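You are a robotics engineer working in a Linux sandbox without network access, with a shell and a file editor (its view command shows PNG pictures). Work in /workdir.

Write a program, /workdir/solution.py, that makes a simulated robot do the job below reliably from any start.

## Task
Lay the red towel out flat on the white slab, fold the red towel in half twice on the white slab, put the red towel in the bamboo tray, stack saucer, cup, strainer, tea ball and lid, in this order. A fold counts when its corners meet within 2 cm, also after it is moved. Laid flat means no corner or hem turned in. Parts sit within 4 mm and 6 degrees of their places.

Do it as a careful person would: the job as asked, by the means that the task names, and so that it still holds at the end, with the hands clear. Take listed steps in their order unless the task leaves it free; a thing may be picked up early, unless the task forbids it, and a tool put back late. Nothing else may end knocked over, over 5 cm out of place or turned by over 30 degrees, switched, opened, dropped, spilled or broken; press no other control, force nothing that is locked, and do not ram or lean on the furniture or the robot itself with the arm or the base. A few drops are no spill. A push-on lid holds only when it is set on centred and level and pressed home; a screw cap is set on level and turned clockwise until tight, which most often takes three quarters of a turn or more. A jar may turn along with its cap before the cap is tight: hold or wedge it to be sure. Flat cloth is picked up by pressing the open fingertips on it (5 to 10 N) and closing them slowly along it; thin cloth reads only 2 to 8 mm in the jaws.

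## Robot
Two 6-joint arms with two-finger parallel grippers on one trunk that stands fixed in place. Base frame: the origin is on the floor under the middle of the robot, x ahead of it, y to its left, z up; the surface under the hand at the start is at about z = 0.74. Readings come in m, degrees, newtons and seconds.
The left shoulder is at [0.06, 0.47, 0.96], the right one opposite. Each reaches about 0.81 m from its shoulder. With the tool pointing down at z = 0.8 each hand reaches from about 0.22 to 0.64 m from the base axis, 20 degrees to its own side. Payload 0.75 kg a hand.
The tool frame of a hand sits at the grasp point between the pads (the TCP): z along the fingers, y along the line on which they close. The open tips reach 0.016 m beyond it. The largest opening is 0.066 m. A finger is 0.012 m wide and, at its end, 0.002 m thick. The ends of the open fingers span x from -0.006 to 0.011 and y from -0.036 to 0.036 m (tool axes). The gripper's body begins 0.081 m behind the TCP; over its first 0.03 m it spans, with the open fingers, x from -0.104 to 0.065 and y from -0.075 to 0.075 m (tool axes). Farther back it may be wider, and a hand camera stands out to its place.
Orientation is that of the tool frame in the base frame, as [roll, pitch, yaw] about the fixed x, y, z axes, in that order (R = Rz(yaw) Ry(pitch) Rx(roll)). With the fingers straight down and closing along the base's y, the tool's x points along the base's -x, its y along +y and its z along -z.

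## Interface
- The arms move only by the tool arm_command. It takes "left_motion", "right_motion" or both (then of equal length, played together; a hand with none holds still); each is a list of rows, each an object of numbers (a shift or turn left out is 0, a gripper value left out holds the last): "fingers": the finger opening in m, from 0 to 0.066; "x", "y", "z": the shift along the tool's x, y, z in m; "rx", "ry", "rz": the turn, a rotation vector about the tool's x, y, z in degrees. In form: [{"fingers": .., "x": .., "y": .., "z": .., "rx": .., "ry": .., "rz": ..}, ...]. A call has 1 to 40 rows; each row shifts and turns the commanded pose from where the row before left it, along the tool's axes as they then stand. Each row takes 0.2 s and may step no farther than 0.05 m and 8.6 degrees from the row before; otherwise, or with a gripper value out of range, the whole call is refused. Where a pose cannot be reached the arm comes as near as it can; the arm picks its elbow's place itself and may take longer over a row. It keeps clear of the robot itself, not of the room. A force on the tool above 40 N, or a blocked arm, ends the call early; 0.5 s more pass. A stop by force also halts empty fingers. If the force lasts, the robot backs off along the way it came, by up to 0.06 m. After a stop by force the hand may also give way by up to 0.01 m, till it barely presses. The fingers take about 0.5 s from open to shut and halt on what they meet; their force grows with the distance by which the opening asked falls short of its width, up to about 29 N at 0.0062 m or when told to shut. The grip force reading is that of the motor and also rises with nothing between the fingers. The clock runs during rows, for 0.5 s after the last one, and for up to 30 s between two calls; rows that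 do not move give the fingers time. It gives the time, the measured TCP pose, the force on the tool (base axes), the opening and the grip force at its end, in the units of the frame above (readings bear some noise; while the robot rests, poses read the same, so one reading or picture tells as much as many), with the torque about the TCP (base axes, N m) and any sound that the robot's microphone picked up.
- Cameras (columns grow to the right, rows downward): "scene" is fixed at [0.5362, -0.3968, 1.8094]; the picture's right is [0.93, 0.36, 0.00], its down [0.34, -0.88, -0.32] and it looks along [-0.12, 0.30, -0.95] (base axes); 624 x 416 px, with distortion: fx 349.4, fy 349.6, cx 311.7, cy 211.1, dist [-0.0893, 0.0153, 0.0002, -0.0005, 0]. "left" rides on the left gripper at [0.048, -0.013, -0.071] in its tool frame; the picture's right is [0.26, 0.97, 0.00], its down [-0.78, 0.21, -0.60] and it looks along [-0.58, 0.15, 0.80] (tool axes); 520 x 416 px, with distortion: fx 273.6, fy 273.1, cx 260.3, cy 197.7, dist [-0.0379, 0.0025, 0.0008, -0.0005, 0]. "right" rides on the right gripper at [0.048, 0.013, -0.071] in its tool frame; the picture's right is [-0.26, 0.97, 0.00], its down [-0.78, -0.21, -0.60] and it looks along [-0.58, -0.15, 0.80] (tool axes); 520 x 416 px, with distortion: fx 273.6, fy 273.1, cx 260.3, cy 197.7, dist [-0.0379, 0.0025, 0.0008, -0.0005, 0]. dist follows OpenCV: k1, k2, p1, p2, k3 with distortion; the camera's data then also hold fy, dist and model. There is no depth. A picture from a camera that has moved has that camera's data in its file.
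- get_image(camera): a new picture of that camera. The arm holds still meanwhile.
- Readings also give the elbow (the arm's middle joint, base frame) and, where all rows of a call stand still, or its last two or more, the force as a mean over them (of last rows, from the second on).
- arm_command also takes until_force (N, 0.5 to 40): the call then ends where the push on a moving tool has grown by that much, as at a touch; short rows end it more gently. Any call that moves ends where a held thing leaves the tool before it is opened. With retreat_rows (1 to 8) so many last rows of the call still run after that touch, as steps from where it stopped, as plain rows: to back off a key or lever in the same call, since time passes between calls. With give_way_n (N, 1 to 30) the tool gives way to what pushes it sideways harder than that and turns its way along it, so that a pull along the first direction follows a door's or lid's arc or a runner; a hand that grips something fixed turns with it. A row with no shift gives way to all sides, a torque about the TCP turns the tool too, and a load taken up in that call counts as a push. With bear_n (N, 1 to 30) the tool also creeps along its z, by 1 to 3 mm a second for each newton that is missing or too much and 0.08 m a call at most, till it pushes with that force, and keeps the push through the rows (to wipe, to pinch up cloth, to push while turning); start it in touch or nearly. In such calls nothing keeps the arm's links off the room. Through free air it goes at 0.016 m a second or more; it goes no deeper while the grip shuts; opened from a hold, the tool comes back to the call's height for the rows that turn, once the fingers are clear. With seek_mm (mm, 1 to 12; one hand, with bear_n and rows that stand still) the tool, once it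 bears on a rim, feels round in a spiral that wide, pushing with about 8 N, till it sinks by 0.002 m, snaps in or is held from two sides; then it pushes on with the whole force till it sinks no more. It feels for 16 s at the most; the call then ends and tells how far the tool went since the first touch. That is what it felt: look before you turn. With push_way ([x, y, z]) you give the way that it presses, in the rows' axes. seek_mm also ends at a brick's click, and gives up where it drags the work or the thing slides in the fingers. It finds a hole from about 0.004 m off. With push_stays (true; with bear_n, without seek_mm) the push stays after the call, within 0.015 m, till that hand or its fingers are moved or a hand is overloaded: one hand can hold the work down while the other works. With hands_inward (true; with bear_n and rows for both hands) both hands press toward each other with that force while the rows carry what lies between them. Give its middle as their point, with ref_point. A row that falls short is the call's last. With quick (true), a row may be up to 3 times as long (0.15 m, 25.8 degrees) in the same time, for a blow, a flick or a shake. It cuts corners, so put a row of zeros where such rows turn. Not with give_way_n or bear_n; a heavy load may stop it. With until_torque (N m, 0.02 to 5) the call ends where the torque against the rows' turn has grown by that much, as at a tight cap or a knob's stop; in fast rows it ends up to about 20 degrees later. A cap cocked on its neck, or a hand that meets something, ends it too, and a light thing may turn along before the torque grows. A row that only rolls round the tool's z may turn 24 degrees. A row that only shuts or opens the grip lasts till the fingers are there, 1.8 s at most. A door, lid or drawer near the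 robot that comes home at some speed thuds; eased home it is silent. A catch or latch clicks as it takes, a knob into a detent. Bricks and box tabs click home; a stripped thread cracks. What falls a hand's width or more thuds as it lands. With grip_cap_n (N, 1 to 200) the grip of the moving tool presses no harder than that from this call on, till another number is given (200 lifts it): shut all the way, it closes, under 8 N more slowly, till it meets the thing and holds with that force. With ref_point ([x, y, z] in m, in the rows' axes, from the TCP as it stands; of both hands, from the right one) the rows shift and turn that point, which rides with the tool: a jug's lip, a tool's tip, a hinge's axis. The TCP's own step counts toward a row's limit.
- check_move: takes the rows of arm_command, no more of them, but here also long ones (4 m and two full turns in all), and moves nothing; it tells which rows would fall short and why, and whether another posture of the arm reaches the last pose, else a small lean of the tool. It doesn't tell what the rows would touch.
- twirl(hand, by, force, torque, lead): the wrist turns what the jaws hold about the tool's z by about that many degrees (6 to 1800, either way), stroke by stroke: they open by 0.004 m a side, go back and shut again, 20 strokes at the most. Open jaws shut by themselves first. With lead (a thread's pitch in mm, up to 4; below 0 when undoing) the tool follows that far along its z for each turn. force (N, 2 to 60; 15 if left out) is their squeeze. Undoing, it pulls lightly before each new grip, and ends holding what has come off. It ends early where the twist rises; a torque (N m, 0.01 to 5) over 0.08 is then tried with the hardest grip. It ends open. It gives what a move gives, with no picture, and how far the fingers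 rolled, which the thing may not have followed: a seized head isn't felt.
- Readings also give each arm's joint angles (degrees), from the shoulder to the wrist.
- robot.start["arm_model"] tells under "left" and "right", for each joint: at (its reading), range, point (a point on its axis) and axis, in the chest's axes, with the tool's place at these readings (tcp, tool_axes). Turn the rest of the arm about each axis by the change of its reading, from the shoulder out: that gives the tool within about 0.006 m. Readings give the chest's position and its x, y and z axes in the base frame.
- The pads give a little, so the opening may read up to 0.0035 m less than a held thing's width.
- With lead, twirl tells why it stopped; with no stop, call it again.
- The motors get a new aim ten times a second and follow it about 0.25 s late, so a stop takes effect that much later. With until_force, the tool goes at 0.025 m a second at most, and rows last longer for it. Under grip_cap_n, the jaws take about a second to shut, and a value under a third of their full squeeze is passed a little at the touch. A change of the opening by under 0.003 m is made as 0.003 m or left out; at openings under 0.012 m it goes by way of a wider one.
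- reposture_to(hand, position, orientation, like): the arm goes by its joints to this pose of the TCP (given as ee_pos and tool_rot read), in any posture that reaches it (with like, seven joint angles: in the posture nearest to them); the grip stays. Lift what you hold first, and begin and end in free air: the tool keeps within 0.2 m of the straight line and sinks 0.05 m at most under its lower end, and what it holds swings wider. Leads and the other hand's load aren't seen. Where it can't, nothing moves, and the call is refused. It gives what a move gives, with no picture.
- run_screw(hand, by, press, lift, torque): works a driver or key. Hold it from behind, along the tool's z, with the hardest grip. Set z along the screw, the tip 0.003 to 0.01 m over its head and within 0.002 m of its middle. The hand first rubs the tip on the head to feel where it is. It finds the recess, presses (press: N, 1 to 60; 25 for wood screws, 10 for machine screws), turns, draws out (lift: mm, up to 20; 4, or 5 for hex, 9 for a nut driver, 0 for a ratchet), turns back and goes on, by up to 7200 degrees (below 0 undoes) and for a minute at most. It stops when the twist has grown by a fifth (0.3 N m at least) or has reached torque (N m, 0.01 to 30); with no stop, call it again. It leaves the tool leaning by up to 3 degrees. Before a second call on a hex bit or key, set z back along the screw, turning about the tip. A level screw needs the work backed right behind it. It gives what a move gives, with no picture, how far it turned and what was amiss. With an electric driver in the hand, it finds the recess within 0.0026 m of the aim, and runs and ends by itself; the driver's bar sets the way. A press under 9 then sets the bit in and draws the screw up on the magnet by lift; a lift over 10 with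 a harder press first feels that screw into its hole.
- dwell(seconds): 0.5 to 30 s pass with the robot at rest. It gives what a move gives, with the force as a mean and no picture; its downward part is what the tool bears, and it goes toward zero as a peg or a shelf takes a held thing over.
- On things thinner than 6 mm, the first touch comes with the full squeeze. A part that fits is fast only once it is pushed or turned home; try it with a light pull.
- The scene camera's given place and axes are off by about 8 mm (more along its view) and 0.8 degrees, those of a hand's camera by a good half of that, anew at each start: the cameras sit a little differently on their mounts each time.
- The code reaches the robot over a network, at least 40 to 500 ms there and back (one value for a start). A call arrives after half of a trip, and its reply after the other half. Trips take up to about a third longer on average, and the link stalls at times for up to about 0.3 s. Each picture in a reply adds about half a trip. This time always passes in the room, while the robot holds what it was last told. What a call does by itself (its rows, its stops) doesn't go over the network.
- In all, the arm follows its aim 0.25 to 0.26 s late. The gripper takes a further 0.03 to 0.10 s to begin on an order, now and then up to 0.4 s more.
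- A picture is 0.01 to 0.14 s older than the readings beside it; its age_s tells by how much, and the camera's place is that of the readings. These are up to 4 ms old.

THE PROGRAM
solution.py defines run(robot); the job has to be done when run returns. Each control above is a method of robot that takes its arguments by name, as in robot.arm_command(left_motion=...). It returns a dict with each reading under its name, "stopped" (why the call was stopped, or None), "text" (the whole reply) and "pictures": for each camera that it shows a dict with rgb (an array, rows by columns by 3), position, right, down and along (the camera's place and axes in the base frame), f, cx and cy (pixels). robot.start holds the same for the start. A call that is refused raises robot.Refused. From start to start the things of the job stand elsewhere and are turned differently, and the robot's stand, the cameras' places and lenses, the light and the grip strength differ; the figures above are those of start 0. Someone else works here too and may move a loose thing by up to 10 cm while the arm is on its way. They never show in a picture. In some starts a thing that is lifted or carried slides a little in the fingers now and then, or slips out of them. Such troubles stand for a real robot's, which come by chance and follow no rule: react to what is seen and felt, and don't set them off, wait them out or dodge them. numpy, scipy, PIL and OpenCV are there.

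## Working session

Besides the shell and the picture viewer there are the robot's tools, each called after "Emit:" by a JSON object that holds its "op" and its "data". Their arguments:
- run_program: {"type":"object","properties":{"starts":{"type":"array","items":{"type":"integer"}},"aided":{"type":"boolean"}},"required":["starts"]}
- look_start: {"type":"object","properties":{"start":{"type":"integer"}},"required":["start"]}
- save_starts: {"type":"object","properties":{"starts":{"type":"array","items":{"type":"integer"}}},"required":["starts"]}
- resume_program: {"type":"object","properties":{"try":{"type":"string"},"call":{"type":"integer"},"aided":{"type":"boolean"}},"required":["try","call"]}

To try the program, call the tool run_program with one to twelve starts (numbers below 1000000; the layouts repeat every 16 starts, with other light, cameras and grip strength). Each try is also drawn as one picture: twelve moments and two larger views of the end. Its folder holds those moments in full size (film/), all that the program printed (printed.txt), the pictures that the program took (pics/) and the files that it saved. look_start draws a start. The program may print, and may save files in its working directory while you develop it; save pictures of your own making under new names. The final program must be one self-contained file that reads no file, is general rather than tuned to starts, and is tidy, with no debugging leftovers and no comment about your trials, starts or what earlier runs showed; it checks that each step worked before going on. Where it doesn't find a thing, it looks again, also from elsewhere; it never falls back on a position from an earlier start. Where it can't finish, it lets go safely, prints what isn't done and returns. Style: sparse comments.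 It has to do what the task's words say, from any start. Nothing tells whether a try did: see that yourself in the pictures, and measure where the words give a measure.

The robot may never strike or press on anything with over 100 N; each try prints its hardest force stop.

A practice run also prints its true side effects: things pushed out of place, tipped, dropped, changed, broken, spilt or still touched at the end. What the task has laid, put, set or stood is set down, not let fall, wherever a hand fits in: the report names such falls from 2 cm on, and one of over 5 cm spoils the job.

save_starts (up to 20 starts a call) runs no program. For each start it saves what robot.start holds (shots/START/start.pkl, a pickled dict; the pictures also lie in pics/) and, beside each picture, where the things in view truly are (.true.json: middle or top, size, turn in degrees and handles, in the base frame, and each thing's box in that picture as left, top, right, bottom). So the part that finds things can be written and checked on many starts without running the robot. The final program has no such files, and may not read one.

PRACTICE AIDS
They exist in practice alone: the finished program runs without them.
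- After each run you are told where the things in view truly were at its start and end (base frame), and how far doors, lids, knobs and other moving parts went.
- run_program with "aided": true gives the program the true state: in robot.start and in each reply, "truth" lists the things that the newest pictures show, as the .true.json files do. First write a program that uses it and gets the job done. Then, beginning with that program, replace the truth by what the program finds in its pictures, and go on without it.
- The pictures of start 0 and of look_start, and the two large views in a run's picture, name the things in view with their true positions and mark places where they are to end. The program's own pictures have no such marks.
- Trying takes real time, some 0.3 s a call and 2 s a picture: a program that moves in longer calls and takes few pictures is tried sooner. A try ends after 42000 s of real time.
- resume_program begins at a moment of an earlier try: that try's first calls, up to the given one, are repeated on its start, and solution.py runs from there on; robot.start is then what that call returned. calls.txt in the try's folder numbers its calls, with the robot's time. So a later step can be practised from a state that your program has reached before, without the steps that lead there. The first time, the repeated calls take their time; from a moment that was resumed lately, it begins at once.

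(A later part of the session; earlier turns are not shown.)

```bash
cd /workdir && ls && wc -l src/*.py && cat src/fold.py
```

```text
__pycache__
after.py
an1.py
an2.py
an3.py
an4.py
an5.py
an6.py
an7.py
an8.py
callat.py
cat2.py
dog.txt
dry.py
f2.sh
first.py
g.py
hg.py
hv.py
hz.py
lay.py
lib.py
mk.sh
mont.py
off.py
old
pics
pin.py
pv.py
raw.py
runs
sh.py
shots
solution.py
src
start0
sum.sh
t1.py
t10.py
t11.py
t12.py
t13.py
t14.py
t15.py
t16.py
t17.py
t2.py
t3.py
t4.py
t5.py
t6.py
t7.py
t8.py
t9.py
tv.py
v
variant.txt
z.py
zh.py
zz.py
   291 src/base.py
   120 src/calib.py
   118 src/cam.py
   167 src/cloth.py
   137 src/dev.py
    28 src/e1.py
    28 src/e10.py
    29 src/e11.py
    33 src/e12.py
    15 src/e13.py
    29 src/e14.py
    27 src/e15.py
    30 src/e16.py
    32 src/e17.py
    23 src/e18.py
    20 src/e19.py
    53 src/e2.py
    17 src/e20.py
    15 src/e21.py
    38 src/e22.py
    29 src/e23.py
    23 src/e24.py
    11 src/e25.py
    31 src/e26.py
    21 src/e27.py
    13 src/e28.py
    16 src/e29.py
    17 src/e3.py
    23 src/e30.py
    23 src/e31.py
    16 src/e32.py
    36 src/e33.py
    14 src/e34.py
     4 src/e35.py
    26 src/e36.py
    18 src/e4.py
     7 src/e40.py
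    10 src/e41.py
    24 src/e42.py
    17 src/e43.py
    37 src/e44.py
    15 src/e45.py
     7 src/e46.py
    26 src/e47.py
    38 src/e48.py
     7 src/e49.py
    44 src/e5.py
    21 src/e50.py
    28 src/e51.py
    53 src/e6.py
    22 src/e7.py
    35 src/e8.py
     8 src/e9.py
   247 src/flat.py
   236 src/fold.py
   173 src/fold_old.py
   181 src/parts.py
   304 src/tea.py
   311 src/tea_roll.py
   149 src/towel.py
    68 src/tray.py
    73 src/x.py
  3712 total


# ---------------------------------------------------------------- folding

PLEAT = 0.046       # how much of the towel goes into a pleat at its edge
V = dict(f1=(3, 5), f2=(2.5, 4), d1=0.001, d2=0.002, shift=-0.005, in1=0.044, in2=0.051, end1=0.0, end2=0.0, roll=10, pin=0.064, sum=44)


class Edge:
    """An edge of the towel, pleated by both hands near its ends.

    middle lies between the hands, and yaw is the heading from there into the cloth. Both cameras look to the left along it."""

    def __init__(self, rig, ends, insets):
        self.rig, self.insets = rig, insets
        self.aim_at(ends)
        rig.go({h: (*pose, OPEN) for h, pose in self.poses(0.01, 0.08).items()}, rest=1)
        self.aim_at([see_corner(rig, h, end, self.yaw)[0] for h, end in zip(rig.hands, ends)])

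    def aim_at(self, ends):
        middle, self.yaw, self.width = edge_between(*ends)
        self.apart = self.width - sum(self.insets)
        self.middle = at(middle, self.rig.table) + (self.insets[1] - self.insets[0]) / 2 * direction(self.yaw + 90)
        self.tilts = {}
        for h, wish in zip(self.rig.hands, (-16 * (self.apart < 0.19), 6)):
            tilts = [h.tilt_for(self.spot(h, ahead, 0), self.yaw + 90, wish) for ahead in (0.02, PLEAT)]
            self.tilts[h] = max([wish] + [min(t, 20) for t in tilts if t is not None])
        if self.apart < 0.19:
            self.tilts[self.rig.right] = self.tilts[self.rig.left] + 28

    def spot(self, h, ahead, height):
        return self.middle + ahead * direction(self.yaw) + h.side * self.apart / 2 * direction(self.yaw + 90) + height * UP

    def poses(self, ahead, height, roll=0.0, gap=0.0):
        """The jaws stand across the edge with the rear fingertips there, rolled forward by roll or as the reach needs."""
        for roll in np.radians(np.arange(roll, 50 if height > 0.02 else roll + 1)):
            poses = {h: (self.spot(h, ahead + gap / 2 * np.cos(roll), height + gap / 2 * np.sin(roll)),
                         turned(roll * direction(self.yaw - 90)) @ tool(self.yaw + 90, tilt)) for h, tilt in self.tilts.items()}
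            if all(h.reaches(p, R, 3) or abs(wrap(h.bearing(p) - self.yaw)) > 60 for h, (p, R) in poses.items()):
                break
        return {h: (p, h.ease(p, R, 1)) for h, (p, R) in poses.items()}

    def press(self, gaps, poses, forces):
        """Takes the jaws through these gaps and their poses while the fingertips push with these forces."""
        for _ in range(4):
            tracks = {h: [] for h in self.rig.hands}
            for gap in gaps:
                for (h, pose), force in zip(poses(gap).items(), forces):
                    h.aim = h.inverse(*pose, h.aim + h.offset) - h.offset
                    tracks[h].append((h.pushing(force), gap))
            if self.rig.send(tracks, free=False):
                break
            gaps = gaps[min(np.abs(gaps - h.gap).argmin() for h in tracks):]

    def take(self, depth, thickness, forces):
        """The inner fingertips hold the cloth down while the outer ones push its edge in along the table."""
        rig = self.rig

        def poses(gap, height=0.0):
            return self.poses(depth - gap / 2, height, np.degrees(thickness / gap))

        rig.go({h: [(*poses(0.06, height)[h], 0.06) for height in (0.05, 0.018)] for h in rig.hands})
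        rig.settle(rig.hands, 0.002)
        rig.go(poses(0.06, 0.001), step=0.005, free=False)
        self.press(np.linspace(0.06, 0.014, 8), poses, np.outer(forces, 0.5 * direction(self.yaw) - UP))
        for h in rig.hands: print('   pleat', h.name, self.tilts[h], h.gap, ((h.tip - poses(0.014)[h][0]) @ np.array([direction(self.yaw), direction(self.yaw + 90), UP]).T * 1000).round(1), h.force); rig.look(h, 'x')
        for _ in range(3):
            if rig.go({h: [(*pose, 0)] * 2 for h, pose in poses(0.01).items()}, free=False):
                break
        layers(rig, 'taken', self.middle, self.yaw)
        left, right = ((h.tip - self.middle) @ direction(self.yaw + 90 * h.side) - self.apart / 2 for h in rig.hands)
        self.insets, self.apart = (self.insets[0] - left, self.insets[1] - right), self.apart + left + right
        self.middle = self.middle + (left - right) / 2 * direction(self.yaw + 90)
        return all(holds(h) for h in rig.hands)

    def lead(self, path, step):
        """Along a path of (way ahead of middle, height)."""
        draw(self.rig, [self.poses(*point) for point in path], step=step, rest=1)

    def swing(self, middle, yaw, height, step):
        """Takes the hands to this middle and heading."""
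        start, first, path = at((self.rig.left.goal[0] + self.rig.right.goal[0]) / 2, middle[2]), self.yaw, []
        for share in np.linspace(0, 1, 9)[1:]:
            self.middle, self.yaw = start + share * (middle - start), first + min(1.3 * share, 1) * (yaw - first)
            path.append(self.poses(0, height))
        draw(self.rig, path, step=step, rest=2, free=False)

    def bring_over(self, legs, shift):
        """Moves the edge over to the opposite one, shifted to the left by that much, looking after each leg where that lies.

        True if it showed."""
        rig, seen = self.rig, False
        corner = self.middle + (self.apart / 2 + self.insets[1]) * direction(self.yaw - 90)
        for leg in legs:
            self.lead(leg, 0.012)
            point, _, clear = see_corner(rig, rig.right, corner, self.yaw + 90, 'over')
            if clear > 15:
                corner, out = point, see_edge(rig, rig.left, point + (self.width - 0.035) * direction(self.yaw + 90), self.yaw)
                self.yaw -= np.degrees((out or 0) / (self.width - 0.035))
                self.middle = at(corner, rig.table) + (self.insets[1] + self.apart / 2 + shift) * direction(self.yaw + 90)
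                seen |= out is not None
            layers(rig, 'over %.0f %s' % (self.yaw, seen), self.middle, self.yaw, False)
        return seen

    def move_jaws(self, path):
        """Along a path of the rear fingertips' way ahead and height, the roll and the gap."""
        self.rig.go({h: [(*self.poses(*point)[h], point[3]) for point in path] for h in self.rig.hands}, step=0.008)

    def lay(self, extra):
        self.middle = self.middle + extra * direction(self.yaw)
        self.lead([(-PLEAT - 0.003, 0.02), (-PLEAT, 0.012)], 0.008)
        layers(self.rig, 'down', self.middle, self.yaw)
        self.move_jaws([(-0.052, 0.012, 0, 0.012), (-0.053, 0.013, 4, 0.03), (-0.056, 0.015, 9, 0.045), (-0.062, 0.035, 9, 0.045)])
        layers(self.rig, 'opened', self.middle, self.yaw); [self.rig.look(h, 'x') for h in self.rig.hands]

    def stroke(self, roll):
        """Turns the hem out again: the rear fingertips hold the cloth down while the front ones open under it."""
        rig, pin = self.rig, -V['pin']
        self.tilts = {rig.left: -20, rig.right: 10}
        self.move_jaws([(pin - 0.012, 0.04, roll, 0.004)])
        self.apart = 0.15
        self.move_jaws([(pin - 0.012, 0.035, roll, 0.004), (pin - 0.012, 0.014, roll, 0.004)])
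        rig.settle(rig.hands, 0.002)
        rig.go(self.poses(pin, 0.004, roll, 0.004), step=0.005, free=False)
        for gaps in np.split(np.linspace(0.004, OPEN, 10), 2):
            self.press(gaps, lambda gap: self.poses(pin, 0.004, roll, gap), [-3.5 * UP] * 2)
            layers(rig, 'stroked', self.middle, self.yaw); [rig.look(h, 'x') for h in rig.hands]
        self.move_jaws([(pin, 0.06, roll, OPEN)])
        [rig.look(h, 'x') for h in rig.hands]

    def pat(self):
        self.move_jaws([(-0.03, 0.035, 0, 0.024)])
        self.rig.go(self.poses(-0.03, 0.005, 0, 0.024), step=0.008, free=False)
        self.move_jaws([(-0.03, 0.06, 0, 0.024)])
        layers(self.rig, 'patted', self.middle, self.yaw); [self.rig.look(h, 'x') for h in self.rig.hands]


def draw_aside(rig, sheet):
    """Draws the flat towel to where both hands reach its left edge. Gives that edge's ends."""
    shift = np.minimum([0.28, 0.11, 0] - at(sheet.corners[1], 0), 0)
    if np.linalg.norm(shift) > 0.008:
        centre = sheet.corners.mean(0)
        slide(rig, (centre, sheet.yaw), (centre + shift, sheet.yaw), {rig.right: 0.15 * unit(shift - [0, 0.03, 0])[:2]})
        sheet = Sheet(stand_back(rig, 'slid'))
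    return sheet.corners[:2]


def first_fold(rig, sheet):
    """Lifts the towel by a short edge, lays its other half down at a slant, and turns the held half over onto that."""
    edge = Edge(rig, draw_aside(rig, sheet), (0.022, 0.022))
    if abs(edge.width - SHORT) > 0.03 or not edge.take(V['in1'], V['d1'], V['f1']):
        raise Slip
    edge.lead([(0.048, 0.025), (0.062, 0.09), (0.075, 0.2), (0.075, 0.375)], 0.02)
    for _ in range(3):
        edge.swing(at([max(0.49, nearest_x(rig) + 0.205), np.clip(rig.border - 0.165, -0.05, 0.0)], rig.table), 10.0, 0.375, 0.02)
        layers(rig, 'hang', edge.middle, edge.yaw)
        edge.lead([(0, 0.35), (-0.025, 0.315), (-0.07, 0.275), (-0.12, 0.235), (-0.16, 0.18)], 0.016)
        layers(rig, 'land', edge.middle, edge.yaw)
        if edge.bring_over([[(-0.16, 0.135), (-0.11, 0.09)], [(-0.075, 0.06)], [(-0.054, 0.03)]], V['shift']):
            break
        edge.lead([(-0.1, 0.2), (-0.06, 0.375)], 0.025)
    else:
        raise Slip
    edge.lay(V['end1'])
    edge.stroke(V['roll'])
    sheet = Sheet(stand_back(rig, 'fold1'), (SHORT, LONG / 2), edge.yaw)
    layers(rig, 'RESULT fold1', edge.middle, edge.yaw, False)
    if abs(sheet.share - 1.03) > 0.1 or np.abs(sheet.lack).max() > 0.025:
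        raise Slip
    return sheet


def second_fold(rig, sheet):
    """Draws the towel near by its left side and turns that over onto the other."""
    edge = Edge(rig, sheet.corners[:2], (0.028, 0.018))
    if abs(edge.width - LONG / 2) > 0.025 or not edge.take(V['in2'], V['d2'], V['f2']):
        raise Slip
    edge.lead([(0.048, 0.025, 4)], 0.012)
    tail, yaw = at([0.482, np.clip(rig.border - 0.21, -0.06, 0.015)], rig.table), -30.0
    edge.swing(tail - 0.218 * direction(yaw), yaw, 0.036, 0.012)
    edge.middle = tail + 0.015 * direction(yaw - 90)
    if not edge.bring_over([[(-0.195, 0.062), (-0.15, 0.085)], [(-0.1, 0.078)], [(-0.066, 0.052)], [(-0.052, 0.028)]], 0):
        raise Slip
    edge.lay(V['end2'])
    edge.pat()
    sheet = Sheet(stand_back(rig, 'fold2'), (LONG / 2, SHORT / 2), edge.yaw + 180)
    pile(rig, 'RESULT fold2', edge.yaw, False)
    if abs(sheet.share - 1) > 0.2 or np.abs(sheet.lack).max() > 0.035:
        raise Slip
    return sheet


def take_spine(rig, packet):
    """Grips the middle of the second fold: one fingertip stays on the packet and the other comes in low. Gives the place."""
    h, way = rig.right, direction(packet.yaw)
    middle = at(packet.corners[[0, 3]].mean(0), rig.table)
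    rig.go({h: (middle + 0.1 * UP, h.ease(middle + 0.1 * UP, tool(packet.yaw - 90)), OPEN)}, rest=1)
    out = see_edge(rig, h, middle, packet.yaw, 0.008)
    if out is None:
        raise Slip
    inner = middle + (out - 0.042) * way
    R = h.ease(inner + 0.026 * way, tool(packet.yaw - 90), 6)

    def pose(gap, height=0.0):
        return inner + gap / 2 * way + height * UP, turned(min(0.006 / gap, 0.35) * direction(packet.yaw + 90)) @ R, gap

    rig.go({h: [pose(0.052, 0.06), pose(0.052, 0.03)]})
    rig.settle([h], 0.002)
    rig.go({h: pose(0.052)}, step=0.006, free=False)
    rig.look(h, 'x')
    for _ in range(3):
        if rig.go({h: [pose(gap) for gap in np.linspace(max(h.gap, 0.014), 0.014, 7)[1:]] + [(pose(0.008, 0.002)[0], None, 0)] * 2}, free=False):
            break
    rig.look(h, 'x'); pile(rig, 'spine shut', packet.yaw + 180, False)
    if not holds(h):
        raise Slip
    return inner


def stow(rig, packet):
    """Draws the packet by its spine into the tray."""
    h, (centre, yaw) = rig.right, find_tray(rig)
    start, way, back = take_spine(rig, packet), direction(packet.yaw), direction(yaw + 90)
    end = centre - 0.05 * back
    guides = np.array([start + 0.015 * way, start + 0.11 * direction(packet.yaw + 25), end + 0.4 * back - [0.12, 0, 0], end + 0.22 * back])
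    draw(rig, [{h: (guides[0] + 0.03 * UP,)}], step=0.008, free=False)
    path = [(np.array([(1 - u) ** 3, 3 * u * (1 - u) ** 2, 3 * u * u * (1 - u), u ** 3]) @ guides + 0.03 * UP, np.interp(u, (0, 0.7), (packet.yaw - 90, yaw + 180)))
            for u in np.linspace(0, 1, 10)[1:]]
    draw(rig, [{h: (p, h.ease(p, tool(turn)))} for p, turn in path], step=0.015, free=False)
    pile(rig, 'dragged', yaw + 90)
    path = [end + behind * back + height * UP for behind, height in ((0.17, 0.055), (0.11, 0.055), (0.06, 0.04), (0.02, 0.028), (0, 0.014))]
    draw(rig, [{h: (p, tool(min(yaw + 180, h.bearing(p) + 169)))} for p in path], step=0.01, free=False)
    let_go(rig, [h])
    hover(rig, {h: centre + [0.09, 0.06, 0]})
    Sheet(stand_back(rig, 'stowed'), (LONG / 2, SHORT / 2), yaw - 90)
    pile(rig, 'RESULT stowed', yaw + 90, False)
```

```bash
cd /workdir && cat old/fold_v5.py
```

```text
# ---------------------------------------------------------------- folding

HEM = 0.011       # how far from both edges of a corner the outer fingertip takes the towel


def draw_aside(rig, sheet):
    """Draws the flat towel to where both hands reach its left edge. Gives that edge's ends."""
    shift = sheet.corners[:2, 1].mean() - 0.09
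    if shift > 0.012:
        centre = sheet.corners.mean(0)
        slide(rig, (centre, sheet.yaw), (centre - [0, shift, 0], sheet.yaw), {rig.right: (0, -0.15)})
        sheet = Sheet(stand_back(rig, 'slid'))
    return sheet.corners[:2]


def on_hem(rig, middle, yaw, height, apart, lean=10):
    """Both hands on a hem that runs across the heading yaw, leaning apart. The towel hangs longer from the left one."""
    poses = {}
    for h in rig.hands:
        p = at(middle + h.side * apart / 2 * direction(yaw + 90), rig.table + height + h.side * np.interp(height, (0.12, 0.3), (0, SKEW)))
        tilt = height < 0.07 and h.tilt_for(p, yaw) or 0
        poses[h] = p, h.ease(p, turned(-np.radians(lean) * h.side * direction(yaw)) @ tool(yaw, tilt), 1.5)
    return poses


def take_hem(rig, ends):
    """Grips the edge between these corners by two small pleats. Gives its middle and heading, and the hands' distance."""
    for force in (4, 6, 8):
        middle, yaw, width = edge_between(*ends)
        rig.go({h: (*pose, OPEN) for h, pose in on_hem(rig, middle + 0.01 * direction(yaw), yaw, 0.09, width, 0).items()}, rest=1)
        ends = [see_corner(rig, h, end, yaw)[0] for h, end in zip(rig.hands, ends)]
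        middle, yaw, width = edge_between(*ends)
        if abs(width - SHORT) > 0.03:
            break
        if pinch(rig, on_hem(rig, middle + HEM * direction(yaw), yaw, 0.0, width - 2 * HEM - 0.06, 0), 0.06, force):
            return middle, yaw, max(dist(rig.left.tip, rig.right.tip), 0.155) + 0.008
        spread_hem(rig, middle, yaw)
    raise Slip


def spread_hem(rig, middle, yaw):
    """Lets go of the hem: the outer fingertips draw its pleats out till the corners lie on this edge."""
    first = dist(rig.left.tip, rig.right.tip)
    for _ in range(3):
        gaps = np.linspace(min(h.gap for h in rig.hands), (SHORT - 2 * HEM - first) / 2, 6)[1:]
        path = [on_hem(rig, middle + HEM * direction(yaw), yaw, 0.052 * gap - PRESS, first + gap, 6) for gap in gaps]
        if rig.go({h: [(*poses[h], gap) for poses, gap in zip(path, gaps)] for h in rig.hands}, free=False):
            break
    for h in rig.hands: print('   opened', h.name, ((h.tip - h.goal[0]) @ np.array([direction(yaw), direction(yaw + 90), UP]).T * 1000).round(1), h.gap)
    layers(rig, 'opened', middle, yaw)
    rig.go({h: (h.tip + 0.06 * UP,) for h in rig.hands}, step=0.02)


def swing(rig, hold, middle, yaw, height, apart):
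    """Takes the edge from which the towel hangs to this place and heading."""
    start, first, _ = edge_between(rig.left.tip, rig.right.tip)
    draw(rig, [hold(rig, start + share * (middle - start), first + share * wrap(yaw - first), height, apart)
               for share in (0.25, 0.5, 0.75, 1)], step=0.02, rest=3, free=False)


def follow(rig, hold, origin, yaw, apart, path, step):
    """Leads the held edge along this path of (way ahead of origin, height, the jaws' turn)."""
    draw(rig, [hold(rig, origin + ahead * direction(yaw), yaw, height, apart, *turn) for ahead, height, *turn in path], step=step, rest=1, free=False)


SKEW, PRESS = 0.013, 0.002
def first_fold(rig, sheet):
    """Hangs the towel up by a short edge, lays its other end down, and brings the held edge back onto that."""
    middle, yaw, apart = take_hem(rig, draw_aside(rig, sheet))
    layers(rig, 'taken', middle, yaw)
    follow(rig, on_hem, middle, yaw, apart, [(0.02, 0.08), (0.05, 0.2), (0.08, 0.42)], 0.02)
    for _ in range(3):
        yaw = 30.0
        tail = np.array([max(rig.slab[0] - 0.19, 0.3), 0.03, rig.table]) + SHORT / 2 * direction(yaw - 90)
        swing(rig, on_hem, tail - 0.085 * direction(yaw), yaw, 0.42, apart)
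        layers(rig, 'hang', tail, yaw)
        for leg in [[(-0.085, 0.37), (-0.05, 0.345), (-0.01, 0.325), (0.045, 0.3)], [(0.115, 0.26), (0.16, 0.2)]]:
            follow(rig, on_hem, tail, yaw, apart, leg, 0.016)
            layers(rig, 'land', tail, yaw)
        follow(rig, on_hem, tail, yaw, apart, [(0.155, 0.15), (0.1, 0.1), (0.055, 0.07)], 0.016)
        seen = [see_corner(rig, h, tail + h.side * SHORT / 2 * direction(yaw + 90), yaw, 'tail1') for h in rig.hands]
        tail, yaw, width = edge_between(seen[0][0], seen[1][0])
        layers(rig, 'tail', tail, yaw)
        follow(rig, on_hem, tail, yaw, apart, [(0.03, 0.045)], 0.012)
        seen = [see_corner(rig, h, point, yaw, 'over1') for h, (point, _, _) in zip(rig.hands, seen)]
        tail, yaw, width = edge_between(seen[0][0], seen[1][0])
        if min(seen[0][2], seen[1][2]) > 20 and abs(width - SHORT) < 0.015:
            break
        follow(rig, on_hem, tail, yaw, apart, [(0.08, 0.2), (0.05, 0.42)], 0.025)
    else:
        raise Slip
    apart, tail = dist(rig.left.tip, rig.right.tip), tail + V['shift'] * direction(yaw - 90)
    follow(rig, on_hem, tail, yaw, apart, [(HEM + 0.005, 0.025, 6), (HEM, 0.014, 6)], 0.008)
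    rig.settle(rig.hands, 0.002, height=0.004)
    follow(rig, on_hem, tail, yaw, apart, [(HEM, -PRESS, 6)], 0.006)
    layers(rig, 'down', tail, yaw)
    for h in rig.hands: rig.look(h, 'down1')
    spread_hem(rig, tail, yaw)
    sheet = Sheet(stand_back(rig, 'fold1'), (SHORT, LONG / 2), yaw)
    layers(rig, 'RESULT fold1', tail, yaw, False)
    if abs(sheet.share - 1) > 0.1 or np.abs(sheet.lack).max() > 0.025:
        raise Slip
    return sheet


def on_side(rig, middle, yaw, height, apart, roll=0):
    """Both hands with their jaws across a side that runs across the heading yaw, rolled alike toward it."""
    spots = {h: at(middle + h.side * apart / 2 * direction(yaw + 90), rig.table + height) for h in rig.hands}
    for roll in np.radians(np.arange(roll, 50)):
        poses = {h: (p, turned(roll * direction(yaw - 90)) @ tool(yaw + 90, -22 if h is rig.left else 6)) for h, p in spots.items()}
        if rig.left.reaches(*poses[rig.left], 4):
            break
    return {h: (p, h.ease(p, R, 1.5)) for h, (p, R) in poses.items()}


def pleat(rig, poses, force):
    """Shuts the fingers through poses(gap, height), pressing them on the table."""
    hands = list(poses(0.06, 0))
    rig.go({h: [(*poses(0.06, height)[h], 0.06) for height in (0.05, 0.018)] for h in hands})
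    rig.settle(hands, 0.002)
    rig.go(poses(0.06, 0.001), step=0.005, free=False)
    for _ in range(4):
        tracks, first = {h: [] for h in hands}, max(h.gap for h in hands)
        for gap in np.linspace(first, 0.014, int(first / 0.008) + 1):
            for h, pose in poses(gap, 0).items():
                h.aim = h.inverse(*pose, h.aim + h.offset) - h.offset
                tracks[h].append((h.pushing(force[h]), gap))
        if rig.send(tracks, free=False):
            break
    for h in hands: print('   pleat', h.name, h.gap, ((h.tip - poses(0.014, 0)[h][0]) @ poses(0.014, 0)[h][1] * 1000).round(1), h.force); rig.look(h, 'y')
    for _ in range(3):
        if rig.go({h: [(*pose, 0)] * 2 for h, pose in poses(0.01, 0).items()}, free=False):
            break
    return all(holds(h) for h in hands)


V = dict(IN=0.053, d=0.002, f=(1.5, 4), lead=0.5, R=0.028, L=0.018, end=-0.047, shift=0.013)
def take_side(rig, ends):
    middle, yaw, width = edge_between(*ends)
    rig.go({h: (*pose, OPEN) for h, pose in on_side(rig, middle + 0.01 * direction(yaw), yaw, 0.08, width - 0.04).items()}, rest=1)
    middle, yaw, width = edge_between(*(see_corner(rig, h, end, yaw)[0] for h, end in zip(rig.hands, ends)))
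    apart = width - V['R'] - V['L']
    middle = middle + V['IN'] * direction(yaw) + (V['R'] - V['L']) / 2 * direction(yaw + 90)
    if not pleat(rig, lambda gap, height: on_side(rig, middle - gap / 2 * direction(yaw), yaw, height, apart, min(np.degrees(V['d'] / gap), 12)),
                 {h: f * (V['lead'] * direction(yaw) - UP) for h, f in zip(rig.hands, V['f'])}):
        raise Slip
    return middle - 0.007 * direction(yaw), yaw, apart


def second_fold(rig, sheet):
    """Draws the towel near by one side and turns that over onto the other."""
    middle, first, apart = take_side(rig, sheet.corners[:2])
    layers(rig, 'taken', middle, first)
    follow(rig, on_side, middle, first, apart, [(0.002, 0.025, 4)], 0.012)
    tail, yaw = np.array([0.455, 0.015, rig.table]), -30.0
    start = tail - 0.218 * direction(yaw)
    draw(rig, [on_side(rig, middle + share * (start - middle), first + min(1.3 * share, 1) * (yaw - first), 0.025 + 0.015 * share, apart)
               for share in (0.25, 0.5, 0.75, 1)], step=0.012, free=False)
    tail, half = tail + 0.015 * direction(yaw - 90), apart / 2 + V['R'] - 0.002
    for leg in [(-0.195, 0.062), (-0.15, 0.085)], [(-0.1, 0.078)], [(-0.066, 0.052)], [(V['end'] - 0.005, 0.028)]:
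        follow(rig, on_side, tail, yaw, apart, leg, 0.01)
        corner, _, legs = see_corner(rig, rig.right, tail + half * direction(yaw - 90), yaw + 90, 'over2')
        edge = see_edge(rig, rig.left, corner + 0.165 * direction(yaw + 90), yaw)
        if edge is not None and legs > 15:
            yaw = heading(edge - corner) - 90
        if legs > 15:
            tail = corner + half * direction(yaw + 90)
        layers(rig, 'over %.0f' % yaw, corner, yaw, False)
    follow(rig, on_side, tail, yaw, apart, [(V['end'], 0.013)], 0.008)
    layers(rig, 'down', corner, yaw); rig.look(rig.right, 'x')
    for leg in [[(0, 0.013, 0.012, 0), (0, 0.014, 0.03, 4), (0, 0.018, 0.05, 9), (0, 0.03, 0.05, 0)], [(0.022, 0.03, 0.024, 0), (0.022, 0.004, 0.024, 0), (0.022, 0.05, 0.024, 0)]]:
        rig.go({h: [(*on_side(rig, tail + (V['end'] - 0.006 + ahead + gap / 2) * direction(yaw), yaw, height, apart, roll)[h], gap)
                    for ahead, height, gap, roll in leg] for h in rig.hands}, step=0.008, free=False)
        layers(rig, 'opened', corner, yaw); rig.look(rig.right, 'x')
    sheet = Sheet(stand_back(rig, 'fold2'), (LONG / 2, SHORT / 2), yaw + 180)
    pile(rig, 'RESULT fold2', yaw, False)
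    if abs(sheet.share - 1) > 0.2 or np.abs(sheet.lack).max() > 0.035:
        raise Slip
    return sheet


def take_spine(rig, packet):
    """Grips the middle of the second fold: one fingertip stays on the packet and the other comes in low. Gives the place."""
    h, way = rig.right, direction(packet.yaw)
    middle = at(packet.corners[[0, 3]].mean(0), rig.table)
    rig.go({h: (middle + 0.1 * UP, h.ease(middle + 0.1 * UP, tool(packet.yaw - 90)), OPEN)}, rest=1)
    middle = see_edge(rig, h, middle, packet.yaw, 0.008)
    if middle is None:
        raise Slip
    inner = middle - 0.042 * way
    R = h.ease(inner + 0.026 * way, tool(packet.yaw - 90), 6)

    def pose(gap, height=0.0):
        return inner + gap / 2 * way + height * UP, turned(min(0.006 / gap, 0.35) * direction(packet.yaw + 90)) @ R, gap

    rig.go({h: [pose(0.052, 0.06), pose(0.052, 0.03)]})
    rig.settle([h], 0.002)
    rig.go({h: pose(0.052)}, step=0.006, free=False)
    rig.look(h, 'x')
    for _ in range(3):
        if rig.go({h: [pose(gap) for gap in np.linspace(max(h.gap, 0.014), 0.014, 7)[1:]] + [(pose(0.008, 0.002)[0], None, 0)] * 2}, free=False):
            break
    rig.look(h, 'x'); pile(rig, 'spine shut', packet.yaw + 180, False)
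    if not holds(h):
        raise Slip
    return inner


def stow(rig, packet):
    """Draws the packet by its spine into the tray."""
    h, (centre, yaw) = rig.right, find_tray(rig)
    start, way, back = take_spine(rig, packet), direction(packet.yaw), direction(yaw + 90)
    end = centre - 0.05 * back
    guides = np.array([start + 0.015 * way, start + 0.11 * direction(packet.yaw + 25), end + 0.4 * back - [0.12, 0, 0], end + 0.22 * back])
    draw(rig, [{h: (guides[0] + 0.03 * UP,)}], step=0.008, free=False)
    path = [(np.array([(1 - u) ** 3, 3 * u * (1 - u) ** 2, 3 * u * u * (1 - u), u ** 3]) @ guides + 0.03 * UP, np.interp(u, (0, 0.7), (packet.yaw - 90, yaw + 180)))
            for u in np.linspace(0, 1, 10)[1:]]
    draw(rig, [{h: (p, h.ease(p, tool(turn)))} for p, turn in path], step=0.015, free=False)
    pile(rig, 'dragged', yaw + 90)
    path = [end + behind * back + height * UP for behind, height in ((0.17, 0.055), (0.11, 0.055), (0.06, 0.04), (0.02, 0.028), (0, 0.014))]
    draw(rig, [{h: (p, tool(min(yaw + 180, h.bearing(p) + 169)))} for p in path], step=0.01, free=False)
    let_go(rig, [h])
    hover(rig, {h: centre + [0.09, 0.06, 0]})
    Sheet(stand_back(rig, 'stowed'), (LONG / 2, SHORT / 2), yaw - 90)
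    pile(rig, 'RESULT stowed', yaw + 90, False)
```

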